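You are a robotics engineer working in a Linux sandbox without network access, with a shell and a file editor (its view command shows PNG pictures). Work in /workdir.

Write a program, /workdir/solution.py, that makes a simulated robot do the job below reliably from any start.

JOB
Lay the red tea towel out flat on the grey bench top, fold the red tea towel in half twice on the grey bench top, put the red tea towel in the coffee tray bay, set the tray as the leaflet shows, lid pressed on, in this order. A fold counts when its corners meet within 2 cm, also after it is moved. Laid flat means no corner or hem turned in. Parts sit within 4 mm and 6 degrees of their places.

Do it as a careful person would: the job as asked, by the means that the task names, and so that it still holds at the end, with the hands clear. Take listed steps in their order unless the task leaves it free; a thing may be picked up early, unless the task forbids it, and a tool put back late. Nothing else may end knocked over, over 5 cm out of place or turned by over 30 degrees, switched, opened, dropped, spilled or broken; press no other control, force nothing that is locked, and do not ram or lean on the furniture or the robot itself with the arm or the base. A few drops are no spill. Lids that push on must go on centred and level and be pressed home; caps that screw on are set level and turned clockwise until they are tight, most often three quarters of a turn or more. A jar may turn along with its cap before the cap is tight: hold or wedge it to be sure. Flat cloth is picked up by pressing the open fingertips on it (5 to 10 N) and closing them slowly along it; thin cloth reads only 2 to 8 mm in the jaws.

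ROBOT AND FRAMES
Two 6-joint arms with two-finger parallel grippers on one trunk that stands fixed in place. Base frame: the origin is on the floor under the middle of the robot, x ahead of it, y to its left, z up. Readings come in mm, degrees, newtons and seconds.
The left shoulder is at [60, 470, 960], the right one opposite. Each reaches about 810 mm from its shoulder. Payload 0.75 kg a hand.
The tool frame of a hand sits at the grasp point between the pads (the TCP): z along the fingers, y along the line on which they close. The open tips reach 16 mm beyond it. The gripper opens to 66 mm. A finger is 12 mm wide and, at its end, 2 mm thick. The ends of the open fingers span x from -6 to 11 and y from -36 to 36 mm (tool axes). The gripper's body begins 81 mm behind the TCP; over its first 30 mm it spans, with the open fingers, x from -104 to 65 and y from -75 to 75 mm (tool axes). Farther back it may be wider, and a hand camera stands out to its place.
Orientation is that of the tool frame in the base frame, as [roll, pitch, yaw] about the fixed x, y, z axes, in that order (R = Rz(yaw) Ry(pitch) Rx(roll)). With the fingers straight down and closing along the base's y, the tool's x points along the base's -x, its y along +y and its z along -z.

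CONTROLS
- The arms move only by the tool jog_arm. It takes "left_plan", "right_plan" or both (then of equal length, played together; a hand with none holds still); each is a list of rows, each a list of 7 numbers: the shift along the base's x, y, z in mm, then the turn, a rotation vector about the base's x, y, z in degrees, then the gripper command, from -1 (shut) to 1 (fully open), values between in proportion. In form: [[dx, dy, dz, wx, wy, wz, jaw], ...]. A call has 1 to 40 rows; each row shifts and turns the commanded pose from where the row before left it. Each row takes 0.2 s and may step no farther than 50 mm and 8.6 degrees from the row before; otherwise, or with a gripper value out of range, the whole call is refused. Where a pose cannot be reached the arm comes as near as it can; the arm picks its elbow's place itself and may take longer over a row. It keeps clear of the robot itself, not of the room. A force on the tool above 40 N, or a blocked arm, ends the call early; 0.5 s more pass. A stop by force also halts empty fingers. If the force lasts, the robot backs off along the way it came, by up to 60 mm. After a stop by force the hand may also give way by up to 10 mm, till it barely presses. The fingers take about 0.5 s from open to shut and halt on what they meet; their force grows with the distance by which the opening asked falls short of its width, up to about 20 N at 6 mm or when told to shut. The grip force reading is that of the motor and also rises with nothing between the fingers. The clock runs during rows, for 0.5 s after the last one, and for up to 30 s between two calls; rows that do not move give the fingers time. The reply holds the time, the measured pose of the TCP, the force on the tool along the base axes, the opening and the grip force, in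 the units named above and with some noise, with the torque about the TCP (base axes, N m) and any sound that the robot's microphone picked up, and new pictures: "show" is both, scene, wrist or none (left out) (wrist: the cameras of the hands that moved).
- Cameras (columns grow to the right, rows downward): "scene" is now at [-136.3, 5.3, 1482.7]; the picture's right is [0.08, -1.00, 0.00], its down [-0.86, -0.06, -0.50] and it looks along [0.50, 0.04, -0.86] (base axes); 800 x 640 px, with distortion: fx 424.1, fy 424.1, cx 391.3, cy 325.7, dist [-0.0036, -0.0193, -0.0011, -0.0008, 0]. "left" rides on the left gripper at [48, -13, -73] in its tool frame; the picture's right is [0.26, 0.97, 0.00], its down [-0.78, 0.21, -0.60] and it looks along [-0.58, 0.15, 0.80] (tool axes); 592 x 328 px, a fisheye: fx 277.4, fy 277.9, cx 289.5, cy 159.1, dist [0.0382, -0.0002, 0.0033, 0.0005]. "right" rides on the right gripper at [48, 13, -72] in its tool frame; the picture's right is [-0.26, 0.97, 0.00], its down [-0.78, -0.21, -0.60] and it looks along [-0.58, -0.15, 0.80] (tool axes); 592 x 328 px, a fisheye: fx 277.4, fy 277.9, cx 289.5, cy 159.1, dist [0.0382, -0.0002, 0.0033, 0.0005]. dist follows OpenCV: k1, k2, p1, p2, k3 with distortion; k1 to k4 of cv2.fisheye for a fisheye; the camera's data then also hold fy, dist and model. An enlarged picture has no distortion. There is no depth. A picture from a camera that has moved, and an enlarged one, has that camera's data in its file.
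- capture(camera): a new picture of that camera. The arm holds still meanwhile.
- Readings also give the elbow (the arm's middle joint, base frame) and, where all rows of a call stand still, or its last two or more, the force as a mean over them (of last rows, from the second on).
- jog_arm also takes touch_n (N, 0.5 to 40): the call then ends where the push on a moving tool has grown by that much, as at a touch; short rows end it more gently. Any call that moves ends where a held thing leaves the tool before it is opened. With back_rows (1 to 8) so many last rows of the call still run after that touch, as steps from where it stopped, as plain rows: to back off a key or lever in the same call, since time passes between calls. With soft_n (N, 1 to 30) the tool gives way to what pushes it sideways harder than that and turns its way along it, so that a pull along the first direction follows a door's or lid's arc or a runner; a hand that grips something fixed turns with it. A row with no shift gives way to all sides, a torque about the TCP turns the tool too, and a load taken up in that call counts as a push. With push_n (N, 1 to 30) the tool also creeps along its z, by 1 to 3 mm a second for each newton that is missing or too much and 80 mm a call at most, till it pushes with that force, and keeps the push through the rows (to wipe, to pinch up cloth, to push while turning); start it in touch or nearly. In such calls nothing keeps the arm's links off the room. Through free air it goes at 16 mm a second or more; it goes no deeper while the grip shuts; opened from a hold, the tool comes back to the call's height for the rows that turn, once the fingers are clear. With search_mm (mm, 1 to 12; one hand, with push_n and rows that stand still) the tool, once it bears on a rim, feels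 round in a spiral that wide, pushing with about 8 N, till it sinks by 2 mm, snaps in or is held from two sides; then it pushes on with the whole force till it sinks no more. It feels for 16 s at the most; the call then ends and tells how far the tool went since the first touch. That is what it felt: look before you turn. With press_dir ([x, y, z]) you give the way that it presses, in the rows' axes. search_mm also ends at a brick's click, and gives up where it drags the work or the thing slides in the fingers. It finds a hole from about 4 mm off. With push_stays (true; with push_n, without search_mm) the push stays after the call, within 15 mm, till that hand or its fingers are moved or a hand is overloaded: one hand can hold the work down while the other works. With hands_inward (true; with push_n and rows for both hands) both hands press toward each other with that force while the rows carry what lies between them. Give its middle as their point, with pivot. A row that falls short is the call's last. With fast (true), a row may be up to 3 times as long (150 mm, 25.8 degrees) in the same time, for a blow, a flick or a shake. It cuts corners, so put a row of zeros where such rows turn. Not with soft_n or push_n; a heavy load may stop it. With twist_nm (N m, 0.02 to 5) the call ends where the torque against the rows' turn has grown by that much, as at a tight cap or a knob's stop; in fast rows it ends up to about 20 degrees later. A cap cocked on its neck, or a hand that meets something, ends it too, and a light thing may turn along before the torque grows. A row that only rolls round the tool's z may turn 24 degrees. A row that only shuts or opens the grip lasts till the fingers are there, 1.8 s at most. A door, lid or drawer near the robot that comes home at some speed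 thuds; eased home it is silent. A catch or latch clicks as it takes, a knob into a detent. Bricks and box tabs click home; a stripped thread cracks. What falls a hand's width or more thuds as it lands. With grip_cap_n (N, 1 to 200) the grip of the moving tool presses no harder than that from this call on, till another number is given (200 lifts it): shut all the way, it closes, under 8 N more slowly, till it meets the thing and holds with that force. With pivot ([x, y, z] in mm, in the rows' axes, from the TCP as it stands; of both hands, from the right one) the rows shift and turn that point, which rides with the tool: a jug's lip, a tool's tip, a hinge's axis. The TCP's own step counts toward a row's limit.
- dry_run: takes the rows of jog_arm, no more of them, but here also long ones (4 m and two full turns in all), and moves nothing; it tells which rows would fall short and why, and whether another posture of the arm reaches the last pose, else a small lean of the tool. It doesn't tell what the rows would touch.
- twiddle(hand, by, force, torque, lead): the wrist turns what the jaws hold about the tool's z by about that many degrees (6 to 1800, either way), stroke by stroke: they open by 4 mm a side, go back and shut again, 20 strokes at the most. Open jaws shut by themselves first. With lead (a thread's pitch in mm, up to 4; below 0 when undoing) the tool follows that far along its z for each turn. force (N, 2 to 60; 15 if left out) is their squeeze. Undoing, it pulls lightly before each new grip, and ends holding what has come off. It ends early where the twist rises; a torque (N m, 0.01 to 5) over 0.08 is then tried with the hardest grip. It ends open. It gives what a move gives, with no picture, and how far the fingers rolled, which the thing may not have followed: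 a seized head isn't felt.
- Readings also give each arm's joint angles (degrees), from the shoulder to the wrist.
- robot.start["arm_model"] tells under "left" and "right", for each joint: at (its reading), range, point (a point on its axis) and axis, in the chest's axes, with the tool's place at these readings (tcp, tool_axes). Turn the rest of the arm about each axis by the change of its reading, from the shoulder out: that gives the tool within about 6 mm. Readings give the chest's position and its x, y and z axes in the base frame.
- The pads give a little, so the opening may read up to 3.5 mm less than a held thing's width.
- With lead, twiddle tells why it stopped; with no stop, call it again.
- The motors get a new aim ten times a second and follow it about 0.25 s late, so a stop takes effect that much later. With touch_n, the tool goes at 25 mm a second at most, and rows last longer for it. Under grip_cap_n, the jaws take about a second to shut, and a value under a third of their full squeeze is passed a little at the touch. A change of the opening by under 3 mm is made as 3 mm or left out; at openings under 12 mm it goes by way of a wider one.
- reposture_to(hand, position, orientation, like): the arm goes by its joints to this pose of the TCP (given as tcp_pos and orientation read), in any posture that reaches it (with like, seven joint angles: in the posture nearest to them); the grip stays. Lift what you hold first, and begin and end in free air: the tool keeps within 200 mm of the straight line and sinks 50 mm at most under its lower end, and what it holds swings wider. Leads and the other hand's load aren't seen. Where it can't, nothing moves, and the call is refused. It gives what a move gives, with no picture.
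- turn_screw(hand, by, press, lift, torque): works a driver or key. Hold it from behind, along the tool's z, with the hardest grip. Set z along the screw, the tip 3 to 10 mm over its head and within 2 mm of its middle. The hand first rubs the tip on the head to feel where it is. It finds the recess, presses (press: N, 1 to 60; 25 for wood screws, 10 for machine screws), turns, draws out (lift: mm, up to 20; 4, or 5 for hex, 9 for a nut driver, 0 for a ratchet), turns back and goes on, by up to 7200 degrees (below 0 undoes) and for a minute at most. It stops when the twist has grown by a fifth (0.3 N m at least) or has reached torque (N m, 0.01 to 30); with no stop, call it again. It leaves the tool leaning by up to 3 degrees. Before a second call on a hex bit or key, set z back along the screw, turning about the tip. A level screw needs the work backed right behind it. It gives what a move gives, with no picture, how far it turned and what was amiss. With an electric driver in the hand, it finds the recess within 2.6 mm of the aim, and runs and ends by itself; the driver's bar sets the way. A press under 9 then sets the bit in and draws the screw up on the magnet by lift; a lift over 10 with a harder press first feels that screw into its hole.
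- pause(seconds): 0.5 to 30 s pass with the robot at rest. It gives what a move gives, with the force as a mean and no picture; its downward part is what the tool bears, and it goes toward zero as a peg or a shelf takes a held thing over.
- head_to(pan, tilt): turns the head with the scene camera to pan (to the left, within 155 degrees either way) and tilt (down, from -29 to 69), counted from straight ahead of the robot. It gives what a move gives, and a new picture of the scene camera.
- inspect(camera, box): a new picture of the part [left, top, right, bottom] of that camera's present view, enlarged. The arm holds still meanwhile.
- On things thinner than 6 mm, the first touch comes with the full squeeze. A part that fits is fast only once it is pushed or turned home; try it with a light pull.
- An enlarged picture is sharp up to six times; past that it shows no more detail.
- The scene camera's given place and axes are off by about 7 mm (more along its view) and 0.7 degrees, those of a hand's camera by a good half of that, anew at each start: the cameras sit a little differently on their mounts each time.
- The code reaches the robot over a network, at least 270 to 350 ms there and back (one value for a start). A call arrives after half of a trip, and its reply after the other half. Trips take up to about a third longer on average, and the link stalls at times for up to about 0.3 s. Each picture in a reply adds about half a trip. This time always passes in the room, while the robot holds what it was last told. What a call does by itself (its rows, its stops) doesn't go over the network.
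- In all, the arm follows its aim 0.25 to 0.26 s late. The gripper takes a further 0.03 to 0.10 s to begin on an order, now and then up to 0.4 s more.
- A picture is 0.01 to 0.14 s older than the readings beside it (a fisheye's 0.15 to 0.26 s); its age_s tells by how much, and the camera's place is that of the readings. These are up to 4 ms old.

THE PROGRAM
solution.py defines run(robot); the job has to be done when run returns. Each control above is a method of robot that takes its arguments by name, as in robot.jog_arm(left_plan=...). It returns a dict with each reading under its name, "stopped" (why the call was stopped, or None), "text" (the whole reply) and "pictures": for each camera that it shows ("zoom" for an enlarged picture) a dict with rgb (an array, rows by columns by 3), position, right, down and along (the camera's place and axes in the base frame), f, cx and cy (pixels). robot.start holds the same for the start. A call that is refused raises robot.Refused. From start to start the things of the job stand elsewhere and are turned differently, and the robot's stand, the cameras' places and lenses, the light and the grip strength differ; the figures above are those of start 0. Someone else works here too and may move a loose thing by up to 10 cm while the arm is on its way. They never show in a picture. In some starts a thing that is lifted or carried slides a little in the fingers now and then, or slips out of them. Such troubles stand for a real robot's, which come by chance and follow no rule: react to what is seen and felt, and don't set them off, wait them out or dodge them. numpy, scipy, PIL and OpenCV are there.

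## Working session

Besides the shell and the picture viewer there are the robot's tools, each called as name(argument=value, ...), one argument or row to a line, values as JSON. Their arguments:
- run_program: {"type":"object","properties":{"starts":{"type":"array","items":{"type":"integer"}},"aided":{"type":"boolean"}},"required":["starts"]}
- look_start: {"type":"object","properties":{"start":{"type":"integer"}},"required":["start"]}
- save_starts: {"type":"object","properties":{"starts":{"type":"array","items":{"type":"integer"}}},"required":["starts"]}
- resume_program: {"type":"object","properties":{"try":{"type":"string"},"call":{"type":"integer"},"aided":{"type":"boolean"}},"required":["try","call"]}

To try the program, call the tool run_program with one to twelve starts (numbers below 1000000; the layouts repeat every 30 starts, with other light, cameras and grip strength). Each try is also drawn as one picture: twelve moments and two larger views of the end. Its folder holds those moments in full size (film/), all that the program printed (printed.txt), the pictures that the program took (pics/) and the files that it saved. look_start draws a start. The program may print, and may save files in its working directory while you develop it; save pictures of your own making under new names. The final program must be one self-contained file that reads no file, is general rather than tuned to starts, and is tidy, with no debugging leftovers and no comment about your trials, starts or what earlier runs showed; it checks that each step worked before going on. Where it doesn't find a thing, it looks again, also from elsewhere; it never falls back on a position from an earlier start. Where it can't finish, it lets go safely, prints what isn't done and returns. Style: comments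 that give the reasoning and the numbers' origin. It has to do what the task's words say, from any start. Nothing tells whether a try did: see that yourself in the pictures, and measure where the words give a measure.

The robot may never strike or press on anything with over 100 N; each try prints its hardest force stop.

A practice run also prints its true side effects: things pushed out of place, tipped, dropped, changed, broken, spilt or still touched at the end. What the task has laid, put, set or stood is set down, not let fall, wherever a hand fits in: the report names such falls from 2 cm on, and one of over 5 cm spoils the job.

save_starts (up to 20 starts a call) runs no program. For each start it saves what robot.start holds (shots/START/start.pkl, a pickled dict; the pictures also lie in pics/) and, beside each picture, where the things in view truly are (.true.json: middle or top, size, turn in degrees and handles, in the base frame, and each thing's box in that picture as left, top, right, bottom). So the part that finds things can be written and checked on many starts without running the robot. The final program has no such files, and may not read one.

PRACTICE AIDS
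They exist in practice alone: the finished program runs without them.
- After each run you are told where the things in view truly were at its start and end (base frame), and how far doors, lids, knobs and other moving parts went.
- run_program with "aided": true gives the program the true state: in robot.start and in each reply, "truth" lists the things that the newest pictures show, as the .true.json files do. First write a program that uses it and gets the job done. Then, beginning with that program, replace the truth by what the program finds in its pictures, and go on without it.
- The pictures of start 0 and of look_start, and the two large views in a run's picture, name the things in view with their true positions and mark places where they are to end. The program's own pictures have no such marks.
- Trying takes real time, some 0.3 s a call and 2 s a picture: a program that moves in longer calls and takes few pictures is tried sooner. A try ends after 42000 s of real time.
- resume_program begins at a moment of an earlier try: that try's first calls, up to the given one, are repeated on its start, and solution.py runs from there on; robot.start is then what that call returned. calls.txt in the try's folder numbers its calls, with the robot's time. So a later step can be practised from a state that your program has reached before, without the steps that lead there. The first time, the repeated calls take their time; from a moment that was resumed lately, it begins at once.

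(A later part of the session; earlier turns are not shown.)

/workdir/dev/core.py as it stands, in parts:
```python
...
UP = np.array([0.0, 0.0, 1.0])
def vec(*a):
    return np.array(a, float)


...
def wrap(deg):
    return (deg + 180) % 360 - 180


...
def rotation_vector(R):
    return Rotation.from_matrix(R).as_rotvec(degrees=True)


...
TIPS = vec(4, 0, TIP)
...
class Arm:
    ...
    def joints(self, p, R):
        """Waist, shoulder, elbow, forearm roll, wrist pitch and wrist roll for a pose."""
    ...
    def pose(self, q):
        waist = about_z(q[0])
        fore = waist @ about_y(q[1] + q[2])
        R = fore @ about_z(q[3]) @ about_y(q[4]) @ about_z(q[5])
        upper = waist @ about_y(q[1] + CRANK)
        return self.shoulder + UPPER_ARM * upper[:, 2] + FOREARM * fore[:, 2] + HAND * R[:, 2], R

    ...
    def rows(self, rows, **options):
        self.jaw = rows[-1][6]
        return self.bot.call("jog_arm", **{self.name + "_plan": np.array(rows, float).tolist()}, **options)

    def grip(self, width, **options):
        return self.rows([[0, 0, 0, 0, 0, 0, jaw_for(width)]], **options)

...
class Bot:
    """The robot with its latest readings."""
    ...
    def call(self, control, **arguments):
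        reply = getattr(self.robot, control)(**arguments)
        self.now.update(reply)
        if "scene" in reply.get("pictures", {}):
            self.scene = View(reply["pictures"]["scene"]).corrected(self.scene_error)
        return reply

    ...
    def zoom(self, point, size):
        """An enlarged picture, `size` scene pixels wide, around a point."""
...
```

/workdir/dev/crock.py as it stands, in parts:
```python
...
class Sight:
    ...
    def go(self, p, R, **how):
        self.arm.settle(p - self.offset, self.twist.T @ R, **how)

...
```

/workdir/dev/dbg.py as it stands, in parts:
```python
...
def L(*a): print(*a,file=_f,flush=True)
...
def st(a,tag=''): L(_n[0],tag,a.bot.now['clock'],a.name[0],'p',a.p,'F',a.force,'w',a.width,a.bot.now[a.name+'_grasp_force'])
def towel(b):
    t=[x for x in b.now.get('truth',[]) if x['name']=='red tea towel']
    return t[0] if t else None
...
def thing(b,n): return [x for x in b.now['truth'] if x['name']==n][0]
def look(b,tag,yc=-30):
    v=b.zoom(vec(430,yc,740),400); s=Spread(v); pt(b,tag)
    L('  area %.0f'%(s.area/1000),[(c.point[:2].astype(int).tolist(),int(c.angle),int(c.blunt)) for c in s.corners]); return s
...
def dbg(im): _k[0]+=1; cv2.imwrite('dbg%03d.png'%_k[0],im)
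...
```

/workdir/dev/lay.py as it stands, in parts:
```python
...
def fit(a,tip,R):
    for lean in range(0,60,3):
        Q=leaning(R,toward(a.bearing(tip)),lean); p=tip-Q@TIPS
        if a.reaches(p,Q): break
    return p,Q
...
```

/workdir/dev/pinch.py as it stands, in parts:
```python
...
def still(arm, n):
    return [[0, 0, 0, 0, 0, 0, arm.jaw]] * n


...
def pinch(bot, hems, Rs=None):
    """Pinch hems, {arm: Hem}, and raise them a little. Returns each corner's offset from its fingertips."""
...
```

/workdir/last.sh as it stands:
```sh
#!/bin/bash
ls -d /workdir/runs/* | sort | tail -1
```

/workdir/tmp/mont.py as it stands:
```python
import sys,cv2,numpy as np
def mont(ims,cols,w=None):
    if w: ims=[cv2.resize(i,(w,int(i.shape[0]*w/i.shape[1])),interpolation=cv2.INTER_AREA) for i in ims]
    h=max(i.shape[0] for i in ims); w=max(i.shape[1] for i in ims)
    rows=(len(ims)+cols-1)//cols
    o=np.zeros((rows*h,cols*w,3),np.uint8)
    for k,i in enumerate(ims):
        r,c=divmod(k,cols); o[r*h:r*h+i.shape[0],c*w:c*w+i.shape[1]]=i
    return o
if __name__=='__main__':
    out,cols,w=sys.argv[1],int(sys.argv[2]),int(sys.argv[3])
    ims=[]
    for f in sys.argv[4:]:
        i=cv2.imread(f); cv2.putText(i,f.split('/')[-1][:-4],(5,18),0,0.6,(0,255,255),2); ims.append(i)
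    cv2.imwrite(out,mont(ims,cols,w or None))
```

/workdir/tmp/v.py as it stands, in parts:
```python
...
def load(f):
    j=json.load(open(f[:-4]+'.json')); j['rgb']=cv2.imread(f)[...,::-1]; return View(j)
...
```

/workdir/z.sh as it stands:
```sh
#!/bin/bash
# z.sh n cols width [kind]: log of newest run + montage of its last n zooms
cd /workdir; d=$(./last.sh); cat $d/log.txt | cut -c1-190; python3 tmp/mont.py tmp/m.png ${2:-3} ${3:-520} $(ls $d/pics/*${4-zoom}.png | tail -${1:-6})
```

View /workdir/tmp/m.png

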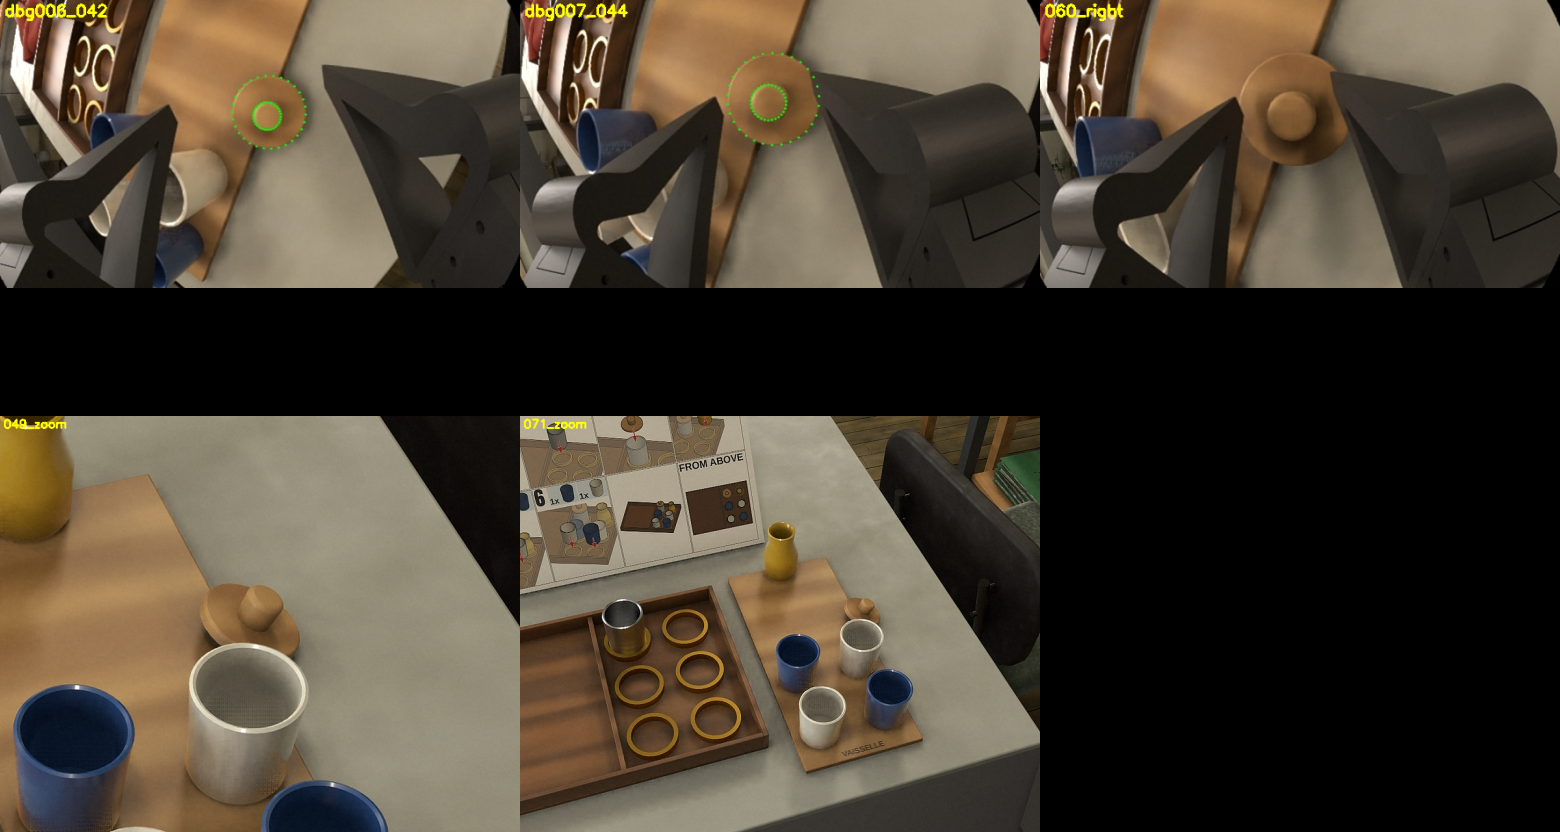

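resume_program(
  try="runs/071_start8",
  call=30,
  aided=true,
)

```text
start 8: the program ran to its end; ended at 93 s after 27 calls; force stops 0; side effects: none; picture: runs/072_start8/film.png
truly, at the start (base frame, mm): red tea towel middle [406.0, 372.0, 760.0], its own corners [[417.0, 431.0, 741.0], [490.0, 313.0, 759.0], [400.0, 327.0, 794.0], [354.0, 485.0, 741.0]], 26% lying open; grey bench top top [625.0, 60.0, 740.0], turned -90.0 degrees; coffee tray bay top [445.0, 33.0, 745.0], turned -90.0 degrees; espresso cup middle [315.0, -298.0, 777.0], turned -90.0 degrees; espresso cup middle [402.0, -279.0, 777.0], turned -177.0 degrees; espresso cup middle [311.0, -395.0, 777.0], turned -123.0 degrees; espresso cup middle [399.0, -382.0, 777.0], turned -90.0 degrees; sugar pot middle [483.0, -298.0, 779.0], turned -90.0 degrees; milk flask middle [616.0, -301.0, 782.0], turned -84.0 degrees; sugar pot lid middle [546.0, -425.0, 760.0], turned -144.0 degrees; coffee tray middle [445.0, -50.0, 755.0], turned -90.0 degrees; crockery board middle [435.0, -340.0, 744.0], turned -90.0 degrees
truly, at the end (base frame, mm): red tea towel middle [406.0, 372.0, 760.0], its own corners [[417.0, 431.0, 741.0], [490.0, 313.0, 759.0], [400.0, 327.0, 794.0], [354.0, 485.0, 741.0]], 26% lying open; grey bench top top [625.0, 60.0, 740.0], turned -90.0 degrees; coffee tray bay top [445.0, 33.0, 745.0], turned -90.0 degrees; espresso cup middle [315.0, -298.0, 777.0], turned -90.0 degrees; espresso cup middle [402.0, -279.0, 777.0], turned -177.0 degrees; espresso cup middle [311.0, -395.0, 777.0], turned -123.0 degrees; espresso cup middle [399.0, -382.0, 777.0], turned -90.0 degrees; sugar pot middle [521.0, -106.0, 777.0], turned -72.0 degrees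; milk flask middle [616.0, -301.0, 782.0], turned -84.0 degrees; sugar pot lid middle [546.0, -425.0, 760.0], turned -144.0 degrees; coffee tray middle [445.0, -50.0, 755.0], turned -90.0 degrees; leaflet middle [755.0, -130.0, 873.0], turned -90.0 degrees; crockery board middle [435.0, -340.0, 744.0], turned -90.0 degrees
```

```bash
cd /workdir && cat runs/072_start8/log.txt | cut -c1-200; cat > dev/e_x.py <<'EOF'
def run(robot):
    b=Bot(robot); a=b.right; st(a)
    for w in (30,20,14,0):
        a.grip(w); st(a); a.look()
    b.zoom(a.p,80); L(thing(b,'sugar pot lid'))
EOF
cat > bx.sh <<'EOF'
cd /workdir; ./b.sh dev/core.py dev/fit.py dev/things.py dev/towel.py dev/pinch.py dev/crock.py dev/dbg.py dev/lay.py dev/e_x.py dev/wrap.py
EOF
chmod +x bx.sh; ./bx.sh
```

```text
clock: 60.0
left_tcp_pos: [297.8, 698.1, 1041.1]
left_orientation: [179.7, -0.1, -135.9]
left_ft_force: [1.0, 0.3, -0.6]
left_torque: [0.02, -0.05, 0.02]
left_gripper_width: 66.0
left_grasp_force: 0.2
left_joint angles: [-43.6, -5.5, 0.0, 100.0, -0.3, 85.6, 0.4]
left_elbow: [82.0, 491.0, 1264.1]
right_tcp_pos: [516.6, -112.9, 846.3]
right_orientation: [180.0, -19.2, 57.7]
right_ft_force: [3.3, 2.6, -2.8]
right_torque: [-0.04, 0.04, 0.03]
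right_gripper_width: 66.0
right_grasp_force: 0.0
right_joint angles: [35.5, 40.7, 0.0, 71.6, 9.4, 50.2, 152.8]
right_elbow: [256.1, -330.2, 1148.8]
right joints allow a turn about the tool's z of: [20.0, -320.0]
chest position: [0.1, 0.3, 960.0]
chest axes: 
q [ 35.6  40.6  71.7   9.3  50.2 153. ]
-0.3 [ 0.01  0.04  0.12  0.16 -0.56 -0.39]
-0.6 [-0.14 -0.    0.11  0.02 -0.33 -0.53]
-0.9 [-0.44  0.01 -0.3  -0.18 -0.38 -1.08]
-1.2 [-0.61 -0.   -0.3  -0.73 -1.19 -1.32]
-1.5 [-0.93 -0.02 -1.02 -1.08 -1.06 -1.56]
-1.8 [-1.17 -0.18 -1.32 -1.14 -1.52 -1.54]
-2.1 [-1.52 -0.4  -1.71 -1.37 -2.09 -2.21]
-1.8 [-1.55 -0.48 -1.65 -1.36 -1.7  -1.99]
-1.5 [-1.56 -0.47 -1.67 -1.   -1.4  -1.98]
-1.2 [-1.28 -0.43 -1.53 -0.83 -0.9  -1.53]
-0.9 [-0.98 -0.48 -0.95 -0.48 -0.93 -1.19]
-0.6 [-0.49 -0.46 -0.36 -0.57 -0.75 -0.42]
-0.3 [-0.38 -0.48 -0.04 -0.14 -0.09 -0.28]
0.0 [ 0.04 -0.43  0.56  0.02 -0.25  0.1 ]
-1.5 [-1.16 -0.24 -0.81 -0.72 -1.09 -1.34]
0.0 [ 0.17 -0.24  0.47 -0.05 -0.16 -0.21]
-1.7 [-1.37 -0.29 -0.83 -0.77 -1.55 -2.02]
-0.2 [-0.13 -0.22  0.25 -0.02 -0.39 -0.29]
-1.7 [-1.15 -0.28 -0.84 -1.1  -1.54 -1.34]
0.1 [ 0.05 -0.19  0.13  0.08  0.21 -0.37]
0.2 [ 0.08 -0.16  0.8   0.48 -0.13 -0.13]
0.3 [ 0.1  -0.13  0.94  0.59  0.29 -0.02]
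0.4 [ 0.32  0.02  1.1   0.54 -0.04  0.18]
0.5 [0.42 0.2  1.15 0.62 0.53 0.37]
built
```

resume_program(
  try="runs/071_start11",
  call=47,
  aided=true,
)

```text
start 11: the program ran to its end; ended at 97 s after 8 calls; force stops 0; side effects: ct lid is still touched; picture: runs/073_start11/film.png
truly, at the start (base frame, mm): red tea towel middle [463.0, 347.0, 761.0], its own corners [[455.0, 422.0, 741.0], [562.0, 357.0, 761.0], [490.0, 294.0, 781.0], [375.0, 415.0, 741.0]], 26% lying open; grey bench top top [625.0, 110.0, 740.0], turned -90.0 degrees; coffee tray bay top [445.0, 83.0, 745.0], turned -90.0 degrees; espresso cup middle [315.0, -248.0, 777.0], turned -90.0 degrees; espresso cup middle [399.0, -248.0, 777.0], turned -90.0 degrees; espresso cup middle [315.0, -332.0, 777.0], turned -90.0 degrees; espresso cup middle [399.0, -332.0, 777.0], turned -90.0 degrees; sugar pot middle [483.0, -248.0, 779.0], turned -90.0 degrees; milk flask middle [592.0, -292.0, 786.0], turned -24.0 degrees; sugar pot lid middle [475.0, -372.0, 761.0], turned -86.0 degrees; coffee tray middle [445.0, 0.0, 755.0], turned -90.0 degrees; crockery board middle [435.0, -290.0, 744.0], turned -90.0 degrees
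truly, at the end (base frame, mm): red tea towel middle [463.0, 347.0, 761.0], its own corners [[455.0, 422.0, 741.0], [562.0, 357.0, 761.0], [490.0, 294.0, 781.0], [375.0, 415.0, 741.0]], 26% lying open; grey bench top top [625.0, 110.0, 740.0], turned -90.0 degrees; coffee tray bay top [445.0, 84.0, 745.0], turned -90.0 degrees; espresso cup middle [315.0, -248.0, 777.0], turned -90.0 degrees; espresso cup middle [399.0, -248.0, 777.0], turned -90.0 degrees; espresso cup middle [315.0, -332.0, 777.0], turned -90.0 degrees; espresso cup middle [399.0, -332.0, 777.0], turned -90.0 degrees; sugar pot middle [521.0, -56.0, 777.0], turned -74.0 degrees; milk flask middle [592.0, -292.0, 786.0], turned -24.0 degrees; sugar pot lid middle [476.0, -371.0, 761.0], turned -86.0 degrees; crockery board middle [435.0, -290.0, 744.0], turned -90.0 degrees; coffee tray middle [445.0, 0.0, 755.0], turned -90.0 degrees; leaflet middle [755.0, -80.0, 873.0], turned -90.0 degrees
```

```bash
cd /workdir && ./z.sh 4 2 592 right
```

```text
0  89.2 r p [ 468.9 -376.   777. ] F [-2.6 -0.7  2.5] w 40.0 0.1
1  90.4 r p [ 469.4 -375.8  777.1] F [-2.3 -0.7  1.9] w 30.0 0.2
3  92.2 r p [ 469.4 -375.4  777. ] F [-1.8  0.1  2.9] w 20.0 0.0
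5  94.5 r p [ 470.4 -375.2  777. ] F [-2.1 -1.7  4. ] w 17.8 32.8
7  96.1 r p [ 470.6 -375.2  777. ] F [-1.5 -0.9  2.8] w 17.8 33.6
Traceback (most recent call last):
  File "solution.py", line 1307, in run
    try: _run(robot)
         ~~~~^^^^^^^
  File "solution.py", line 1304, in run
    b.zoom(a.p,80); L(thing(b,'sugar pot lid'))
    ~~~~~~^^^^^^^^
  File "solution.py", line 342, in zoom
    rows, columns = self.scene.rgb.shape[:2]
                    ^^^^^^^^^^^^^^
AttributeError: 'NoneType' object has no attribute 'rgb'
```

View /workdir/tmp/m.png

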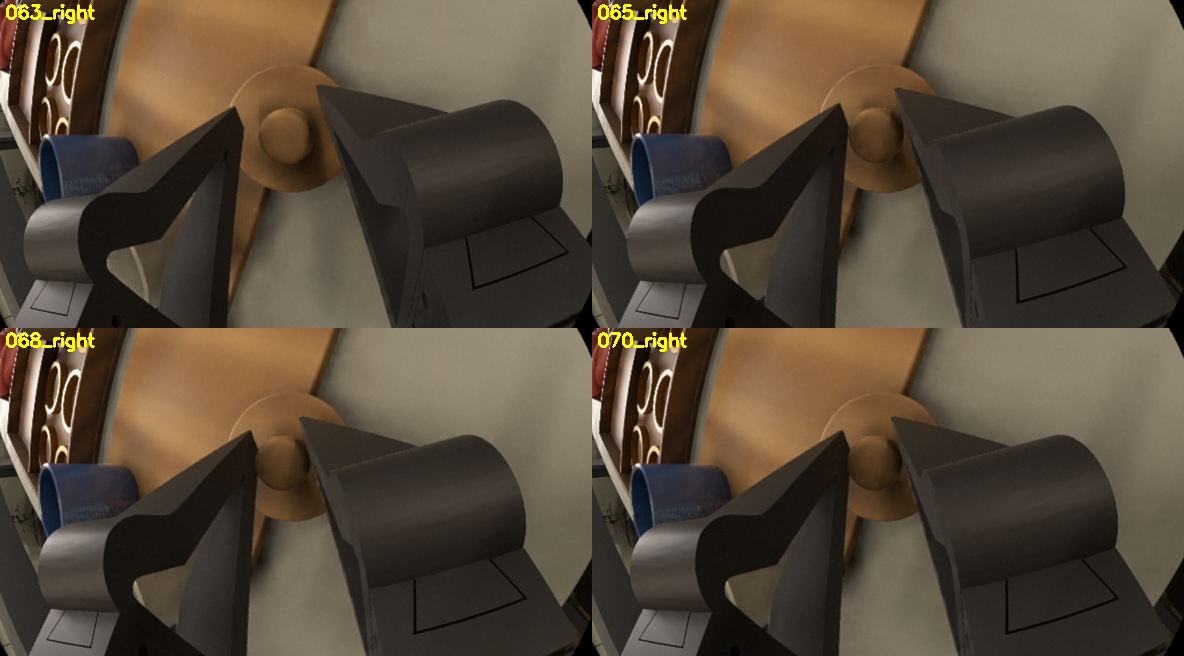

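```bash
cd /workdir && for s in 15 22 3; do echo "#### $s"; grep -B4 -A3 "press " runs/071_start$s/log.txt | cut -c1-130 | sed 's/  */ /g' ; echo "downs: $(grep -c ' down ' runs/071_start$s/log.txt)  items: $(grep -c '=====' runs/071_start$s/log.txt)"; grep -i "sound\|40 N\|LOST\|not found" runs/071_start$s/log.txt | cut -c1-150; done; d=runs/071_start22;  python3 tmp/mont.py tmp/m.png 3 520 $(for s in 15 22 3; do d=runs/071_start$s; ls $d/pics/*zoom.png | tail -1; done); python3 - <<'EOF'
import json
j=json.load(open('/workdir/shots/3/pics/000_scene.true.json')) if 0 else None
import glob
f=glob.glob('/workdir/shots/3/**/*scene*.true.json',recursive=True)[0]
print([x for x in (lambda j:j if isinstance(j,list) else j.get('things',j))(json.load(open(f))) if 'sugar' in x['name']])
EOF
```

```text
#### 15
64 down [0.9 1.2 3.4] [-0.9 -1.2 6.7]
 true [1.6 1. 2.8] [802.0, 832.0] tilt 1 1 ERR [-0.5 0.4 0.7]
 true [0.6 0. 2.8] [802.0, 831.0] tilt 0 0 ERR [-0.6 0. -2.8]
 STOP 74 stopped in row 23 (right hand): the force on the tool passed its limit at 40 N (the readings are fro
 press [23.9 15.9 -3.7] [ 1.4 1. -0.1]
 true [-0.4 -1. 1.8] [801.0, 830.0] tilt 0 0 ERR [ 0.4 1. -1.8]
 RESULT 0.45 [-0.2 -1.2 0.8 -1.1 0. ]
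80 milk flask ===== [ 453. -100.7 -0.1] 6
downs: 8  items: 8
   STOP 74 stopped in row 23 (right hand): the force on the tool passed its limit at 40 N (the readings are fro
#### 22
 true [-1.4 1. 22.8] [821.0, 853.0] tilt 2 1 ERR [-0.1 0.4 0.8]
111 down [0.2 1.4 2.2] [ 0.6 -0.5 4.7]
 true [0.6 2. 3.8] [803.0, 833.0] tilt 1 0 ERR [-0.3 -0.5 -1.6]
 true [-1.4 1. 2.8] [802.0, 831.0] tilt 0 0 ERR [ 1.4 -1. -2.8]
 press [19.2 15.2 1.8] [-2.8 -2.5 27.8]
 true [10.6 12. 4.8] [796.0, 842.0] tilt 14 0 ERR [-10.6 -12. -4.8]
 RESULT 0.45 [-0.9 -0.2 0.5 -0.8 0.2]
124 milk flask ===== [445.5 -2.2 -0. ] 6
downs: 12  items: 7
#### 3
 true [-3.4 -1. 19.8] [818.0, 851.0] tilt 4 2 ERR [0.6 0.7 0.8]
73 down [3.7 1.7 6.6] [-0.4 0. 7.4]
 true [3.6 2. 7.8] [805.0, 839.0] tilt 5 1 ERR [ 0.5 -0.2 -1.1]
 true [-1.4 1. 2.8] [802.0, 831.0] tilt 0 0 ERR [ 1.4 -1. -2.8]
 press [ 21.9 15.6 -18.7] [ 2.5 2.2 21.6]
 true [-2.4 -1. 2.8] [802.0, 832.0] tilt 0 0 ERR [ 2.4 1. -2.8]
 RESULT 0.45 [ 1.1 1. 1.4 -0.6 1.4]
87 milk flask ===== [ 428.9 -158.8 -0. ] 6
downs: 16  items: 7
[{'name': 'sugar pot', 'centre': [506.0, -399.0, 779.0], 'size': [51.0, 50.0, 62.0], 'yaw': -92.0, 'tilt': 0, 'foot_top_z': [748.0, 810.0], 'box': [541, 193, 573, 229]}, {'name': 'sugar pot lid', 'centre': [503.0, -483.0, 762.0], 'size': [53.0, 53.0, 29.0], 'yaw': -92.0, 'tilt': 0, 'foot_top_z': [748.0, 777.0], 'box': [578, 208, 603, 228]}]
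```

```bash
cd /workdir && sed -n 70,75p runs/071_start15/calls.txt; cat > dev/e_x.py <<'EOF'
def run(robot):
    b=Bot(robot); a=b.right; st(a); np.set_printoptions(precision=2)
    def J(q):
        p,R=a.pose(q); return np.array([np.concatenate([(a.pose(q+d)[0]-p)/1000,np.radians(rotation_vector(a.pose(q+d)[1]@R.T))])/np.radians(.01) for d in np.eye(6)*.01])
    c=a.joints(a.p,a.R); E=[];T=[]
    def mv(dq,n=3):
        p0,R0=a.pose(c); c[:]=c+dq; p1,R1=a.pose(c)
        a.rows([[*((p1-p0)/n),*(rotation_vector(R1@R0.T)/n),a.jaw]]*n+still(a,3))
        q=a.joints(a.p,a.R); tau=J(q)@np.concatenate([a.force,b.now['right_torque']]); E.append(c-q); T.append(tau); L(c-q,tau,a.force,a.p)
    mv(vec(0,-5,0,0,0,0)); s=np.ones(6)
    for d in (1.5,-1,-1,-1,1,1,1,-3,3,-3): mv(d*s)
    E=np.array(E);T=np.array(T)
    L('k Nm/deg',np.array([np.polyfit(E[:,j],T[:,j],1)[0] for j in range(6)])); L(J(c)[:,:3])
EOF
./bx.sh
```

```text
70 124.4 s jog_arm
71 125.7 s jog_arm
72 127.0 s jog_arm
73 127.3 s capture
74 132.9 s jog_arm
75 133.2 s inspect
built
```

resume_program(
  try="runs/071_start15",
  call=73,
  aided=true,
)

```text
start 15: the program ran to its end; ended at 150 s after 11 calls; force stops 0; side effects: none; picture: runs/074_start15/film.png
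truly, at the start (base frame, mm): red tea towel middle [351.0, 300.0, 763.0], its own corners [[370.0, 366.0, 744.0], [452.0, 273.0, 756.0], [357.0, 255.0, 799.0], [272.0, 388.0, 741.0]], 28% lying open; grey bench top top [625.0, 10.0, 740.0], turned -90.0 degrees; coffee tray bay top [445.0, -17.0, 745.0], turned -90.0 degrees; espresso cup middle [321.0, -344.0, 777.0], turned -92.0 degrees; espresso cup middle [414.0, -377.0, 777.0], turned -96.0 degrees; espresso cup middle [595.0, -468.0, 777.0], turned 25.0 degrees; espresso cup middle [367.0, -477.0, 774.0], turned 23.0 degrees; sugar pot middle [516.0, -355.0, 779.0], turned 158.0 degrees; milk flask middle [603.0, -350.0, 786.0], turned 72.0 degrees; sugar pot lid middle [457.0, -475.0, 760.0], turned -9.0 degrees; coffee tray middle [445.0, -100.0, 755.0], turned -90.0 degrees; crockery board middle [440.0, -391.0, 744.0], turned -92.0 degrees; leaflet middle [762.0, -189.0, 873.0], turned -89.0 degrees
truly, at the end (base frame, mm): red tea towel middle [351.0, 300.0, 763.0], its own corners [[370.0, 366.0, 744.0], [452.0, 273.0, 756.0], [357.0, 255.0, 799.0], [272.0, 388.0, 741.0]], 28% lying open; grey bench top top [625.0, 10.0, 740.0], turned -90.0 degrees; coffee tray bay top [445.0, -16.0, 745.0], turned -90.0 degrees; espresso cup middle [321.0, -344.0, 777.0], turned -92.0 degrees; espresso cup middle [414.0, -377.0, 777.0], turned -96.0 degrees; espresso cup middle [595.0, -468.0, 777.0], turned 25.0 degrees; espresso cup middle [367.0, -477.0, 774.0], turned 23.0 degrees; sugar pot middle [523.0, -156.0, 777.0], turned -179.0 degrees; milk flask middle [603.0, -350.0, 786.0], turned 72.0 degrees; sugar pot lid middle [523.0, -156.0, 817.0], turned 26.0 degrees; coffee tray middle [445.0, -100.0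, 755.0], turned -90.0 degrees; leaflet middle [762.0, -189.0, 873.0], turned -89.0 degrees; crockery board middle [440.0, -391.0, 744.0], turned -92.0 degrees
```

```bash
cd /workdir && cat $(./last.sh)/log.txt
```

```text
0  127.3 r p [ 520.5 -160.4  850.4] F [-3.1 -2.   1.1] w 0.0 21.1
[-0.05 -1.79  0.27  0.15  0.08  0.05] [-0.01  1.78  0.97 -0.13  0.07 -0.04] [ 0.4  0.2 -3.4] [ 526.4 -156.9  883.2]
[ 0.22 -0.21  0.6   0.03  0.04  0.22] [ 0.33 -0.31  0.63  0.02  0.5  -0.05] [-3.  -1.5  0.9] [ 507.9 -148.4  876.1]
[-0.45 -1.26  0.59  0.18 -0.29 -0.01] [ 0.32  0.95  0.97  0.    0.44 -0.02] [-1.4 -0.4 -1.4] [ 517.5 -150.   881.7]
[-0.5  -1.9   0.56 -0.05 -0.26  0.  ] [ 0.68  0.59 -0.18  0.29 -0.22  0.08] [ 1.3  2.4 -1.2] [ 531.4 -155.4  892. ]
[-0.55 -2.03  0.68  0.09 -0.53 -0.1 ] [0.46 1.79 0.82 0.09 0.1  0.08] [ 0.8  1.6 -3.1] [ 545.6 -161.8  908.2]
[ 0.13 -1.01  0.91  0.17  0.06  0.26] [-0.38 -0.18 -1.19 -0.11 -0.78 -0.07] [ 4.   1.7 -0.1] [ 538.4 -159.4  903.4]
[ 0.23 -0.22  1.14  0.11 -0.28  0.58] [ 0.11 -1.1  -0.31  0.01  0.12 -0.05] [-1.4 -0.8  2.1] [ 524.8 -153.2  895.3]
[0.16 0.04 0.89 0.22 0.09 0.42] [ 0.19 -0.86 -0.68  0.01 -0.21 -0.08] [0.3 0.5 1.4] [ 509.6 -147.3  880.2]
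[-0.27 -1.77  0.16 -0.26  0.07  0.15] [0.95 1.23 0.94 0.27 0.28 0.1 ] [-1.5  1.2 -2.2] [ 546.5 -163.9  908.5]
[-0.02 -0.11  0.83  0.44  0.3   0.14] [-0.15 -0.91 -0.82 -0.04 -0.24 -0.07] [1.1 0.3 1.6] [ 509.  -146.4  878.5]
[-0.18 -1.62  0.01 -0.66 -0.22  0.61] [-0.25  1.54  0.82 -0.01  0.11  0.09] [ 0.8  0.1 -2.7] [ 545.2 -164.4  908.8]
k Nm/deg [-0.7  -1.27 -1.75 -0.16 -0.44 -0.07]
[[-0.3   0.49  0.  ]
 [-0.03 -0.02 -0.57]
 [-0.24 -0.13 -0.38]
 [-0.06  0.12  0.03]
 [-0.17 -0.06 -0.09]
 [ 0.    0.    0.  ]]
```

```bash
cd /workdir && cat > dev/e_x.py <<'EOF'
def run(robot):
    b=Bot(robot); a=b.right; st(a); K=np.radians(vec(43,265,227,10,37,10))*1000
    def lid():
        b.call('capture',camera='scene'); l=thing(b,'sugar pot lid'); p=thing(b,'sugar pot'); L('   ',l['centre'],l['foot_top_z'],l['tilt'],p['centre'],p['tilt'],thing(b,'coffee tray')['centre'])
    a.go(a.p-8*UP,step=4); st(a); lid()
    def tipof(q):
        p,R=a.pose(q); return p+R@TIPS
    q=a.joints(a.p,a.R); Jz=np.array([(tipof(q+d)-tipof(q))[2]/np.radians(.01) for d in np.eye(6)*.01]); dq=-Jz/K; L(dq*10)
    c=q.copy()
    for f in (5,5,5,5,5,5,5,-35):
        p0,R0=a.pose(c); c[:]=c+dq*f; p1,R1=a.pose(c); n=3 if f>0 else 8
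        a.rows([[*((p1-p0)/n),*(rotation_vector(R1@R0.T)/n),a.jaw]]*n+still(a,3)); st(a,str(tipof(a.joints(a.p,a.R)))); lid()
    a.go(a.p+40*UP); lid(); b.zoom(vec(523,-156,800),70)
EOF
./bx.sh
```

```text
built
```

resume_program(
  try="runs/071_start15",
  call=73,
  aided=true,
)

```text
start 15: the program ran to its end; ended at 153 s after 21 calls; force stops 1, the hardest at 42 N; side effects: none; picture: runs/075_start15/film.png
truly, at the start (base frame, mm): red tea towel middle [351.0, 300.0, 763.0], its own corners [[370.0, 366.0, 744.0], [452.0, 273.0, 756.0], [357.0, 255.0, 799.0], [272.0, 388.0, 741.0]], 28% lying open; grey bench top top [625.0, 10.0, 740.0], turned -90.0 degrees; coffee tray bay top [445.0, -17.0, 745.0], turned -90.0 degrees; espresso cup middle [321.0, -344.0, 777.0], turned -92.0 degrees; espresso cup middle [414.0, -377.0, 777.0], turned -96.0 degrees; espresso cup middle [595.0, -468.0, 777.0], turned 25.0 degrees; espresso cup middle [367.0, -477.0, 774.0], turned 23.0 degrees; sugar pot middle [516.0, -355.0, 779.0], turned 158.0 degrees; milk flask middle [603.0, -350.0, 786.0], turned 72.0 degrees; sugar pot lid middle [457.0, -475.0, 760.0], turned -9.0 degrees; coffee tray middle [445.0, -100.0, 755.0], turned -90.0 degrees; crockery board middle [440.0, -391.0, 744.0], turned -92.0 degrees; leaflet middle [762.0, -189.0, 873.0], turned -89.0 degrees
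truly, at the end (base frame, mm): red tea towel middle [351.0, 300.0, 763.0], its own corners [[370.0, 366.0, 744.0], [452.0, 273.0, 756.0], [357.0, 255.0, 799.0], [272.0, 388.0, 741.0]], 28% lying open; grey bench top top [625.0, 10.0, 740.0], turned -90.0 degrees; coffee tray bay top [445.0, -17.0, 745.0], turned -90.0 degrees; espresso cup middle [321.0, -344.0, 777.0], turned -92.0 degrees; espresso cup middle [414.0, -377.0, 777.0], turned -96.0 degrees; espresso cup middle [595.0, -468.0, 777.0], turned 25.0 degrees; espresso cup middle [367.0, -477.0, 774.0], turned 23.0 degrees; sugar pot middle [522.0, -157.0, 777.0], turned -178.0 degrees; milk flask middle [603.0, -350.0, 786.0], turned 72.0 degrees; sugar pot lid middle [522.0, -157.0, 816.0], turned 28.0 degrees; coffee tray middle [445.0, -100.0, 755.0], turned -90.0 degrees; leaflet middle [762.0, -189.0, 873.0], turned -89.0 degrees; crockery board middle [440.0, -391.0, 744.0], turned -92.0 degrees
```

```bash
cd /workdir && cat $(./last.sh)/log.txt
```

```text
0  127.3 r p [ 520.5 -160.4  850.4] F [-3.1 -2.   1.1] w 0.0 21.1
1  129.3 r p [ 523.5 -158.3  846.7] F [-1.9 -1.7  8.5] w 0.0 20.5
    [525.0, -154.0, 817.0] [802.0, 833.0] 2 [523.0, -155.0, 777.0] 1 [445.0, -100.0, 755.0]
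[-0.   1.2  0.9 -1.9  1.1  0. ]
3 [ 527.8 -151.3  831.6] 131.9 r p [ 522.5 -159.2  845. ] F [-2.6 -0.6 14.8] w 0.0 21.2
    [524.0, -155.0, 816.0] [801.0, 830.0] 0 [523.0, -155.0, 777.0] 0 [445.0, -100.0, 755.0]
5 [ 527.4 -151.6  831.3] 134.4 r p [ 522.1 -159.5  844.8] F [-2.9  0.1 17.3] w 0.0 20.6
    [523.0, -155.0, 816.0] [801.0, 830.0] 0 [523.0, -155.0, 777.0] 0 [445.0, -100.0, 755.0]
7 [ 527.  -152.1  831.4] 137.0 r p [ 521.7 -159.8  845. ] F [-2.9  0.1 22.3] w 0.0 20.6
    [523.0, -156.0, 816.0] [801.0, 830.0] 0 [523.0, -156.0, 777.0] 0 [445.0, -100.0, 755.0]
9 [ 526.8 -152.5  831.4] 139.6 r p [ 521.5 -160.1  845. ] F [-1.2  2.5 26.5] w 0.0 20.9
    [523.0, -156.0, 816.0] [801.0, 830.0] 0 [523.0, -156.0, 777.0] 0 [445.0, -100.0, 755.0]
11 [ 526.1 -153.2  831.2] 142.1 r p [ 520.8 -160.7  844.9] F [ 0.3  3.7 30.8] w 0.0 21.0
    [522.0, -157.0, 816.0] [801.0, 830.0] 1 [522.0, -157.0, 777.0] 0 [445.0, -100.0, 755.0]
13 [ 525.5 -153.8  831.1] 144.7 r p [ 520.3 -161.2  844.9] F [-0.4  3.8 35.7] w 0.0 21.7
    [522.0, -158.0, 816.0] [801.0, 830.0] 1 [522.0, -157.0, 777.0] 1 [445.0, -100.0, 755.0]
   STOP 15 stopped in row 4 (right hand): the force on the tool passed its limit at 42 N (the readings are from
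15 [ 526.9 -154.1  832.4] 146.7 r p [ 521.6 -161.5  846.2] F [2.7 2.3 0.7] w 0.0 0.1
    [522.0, -157.0, 816.0] [801.0, 830.0] 0 [522.0, -157.0, 777.0] 0 [445.0, -100.0, 755.0]
17 [ 557.1 -123.2  878.5] 150.3 r p [ 550.  -132.1  890.5] F [ 0.1  0.  -2.8] w 0.0 0.1
    [522.0, -157.0, 816.0] [801.0, 830.0] 0 [522.0, -157.0, 777.0] 0 [445.0, -100.0, 755.0]
    [522.0, -157.0, 816.0] [801.0, 830.0] 0 [522.0, -157.0, 777.0] 0 [445.0, -100.0, 755.0]
```

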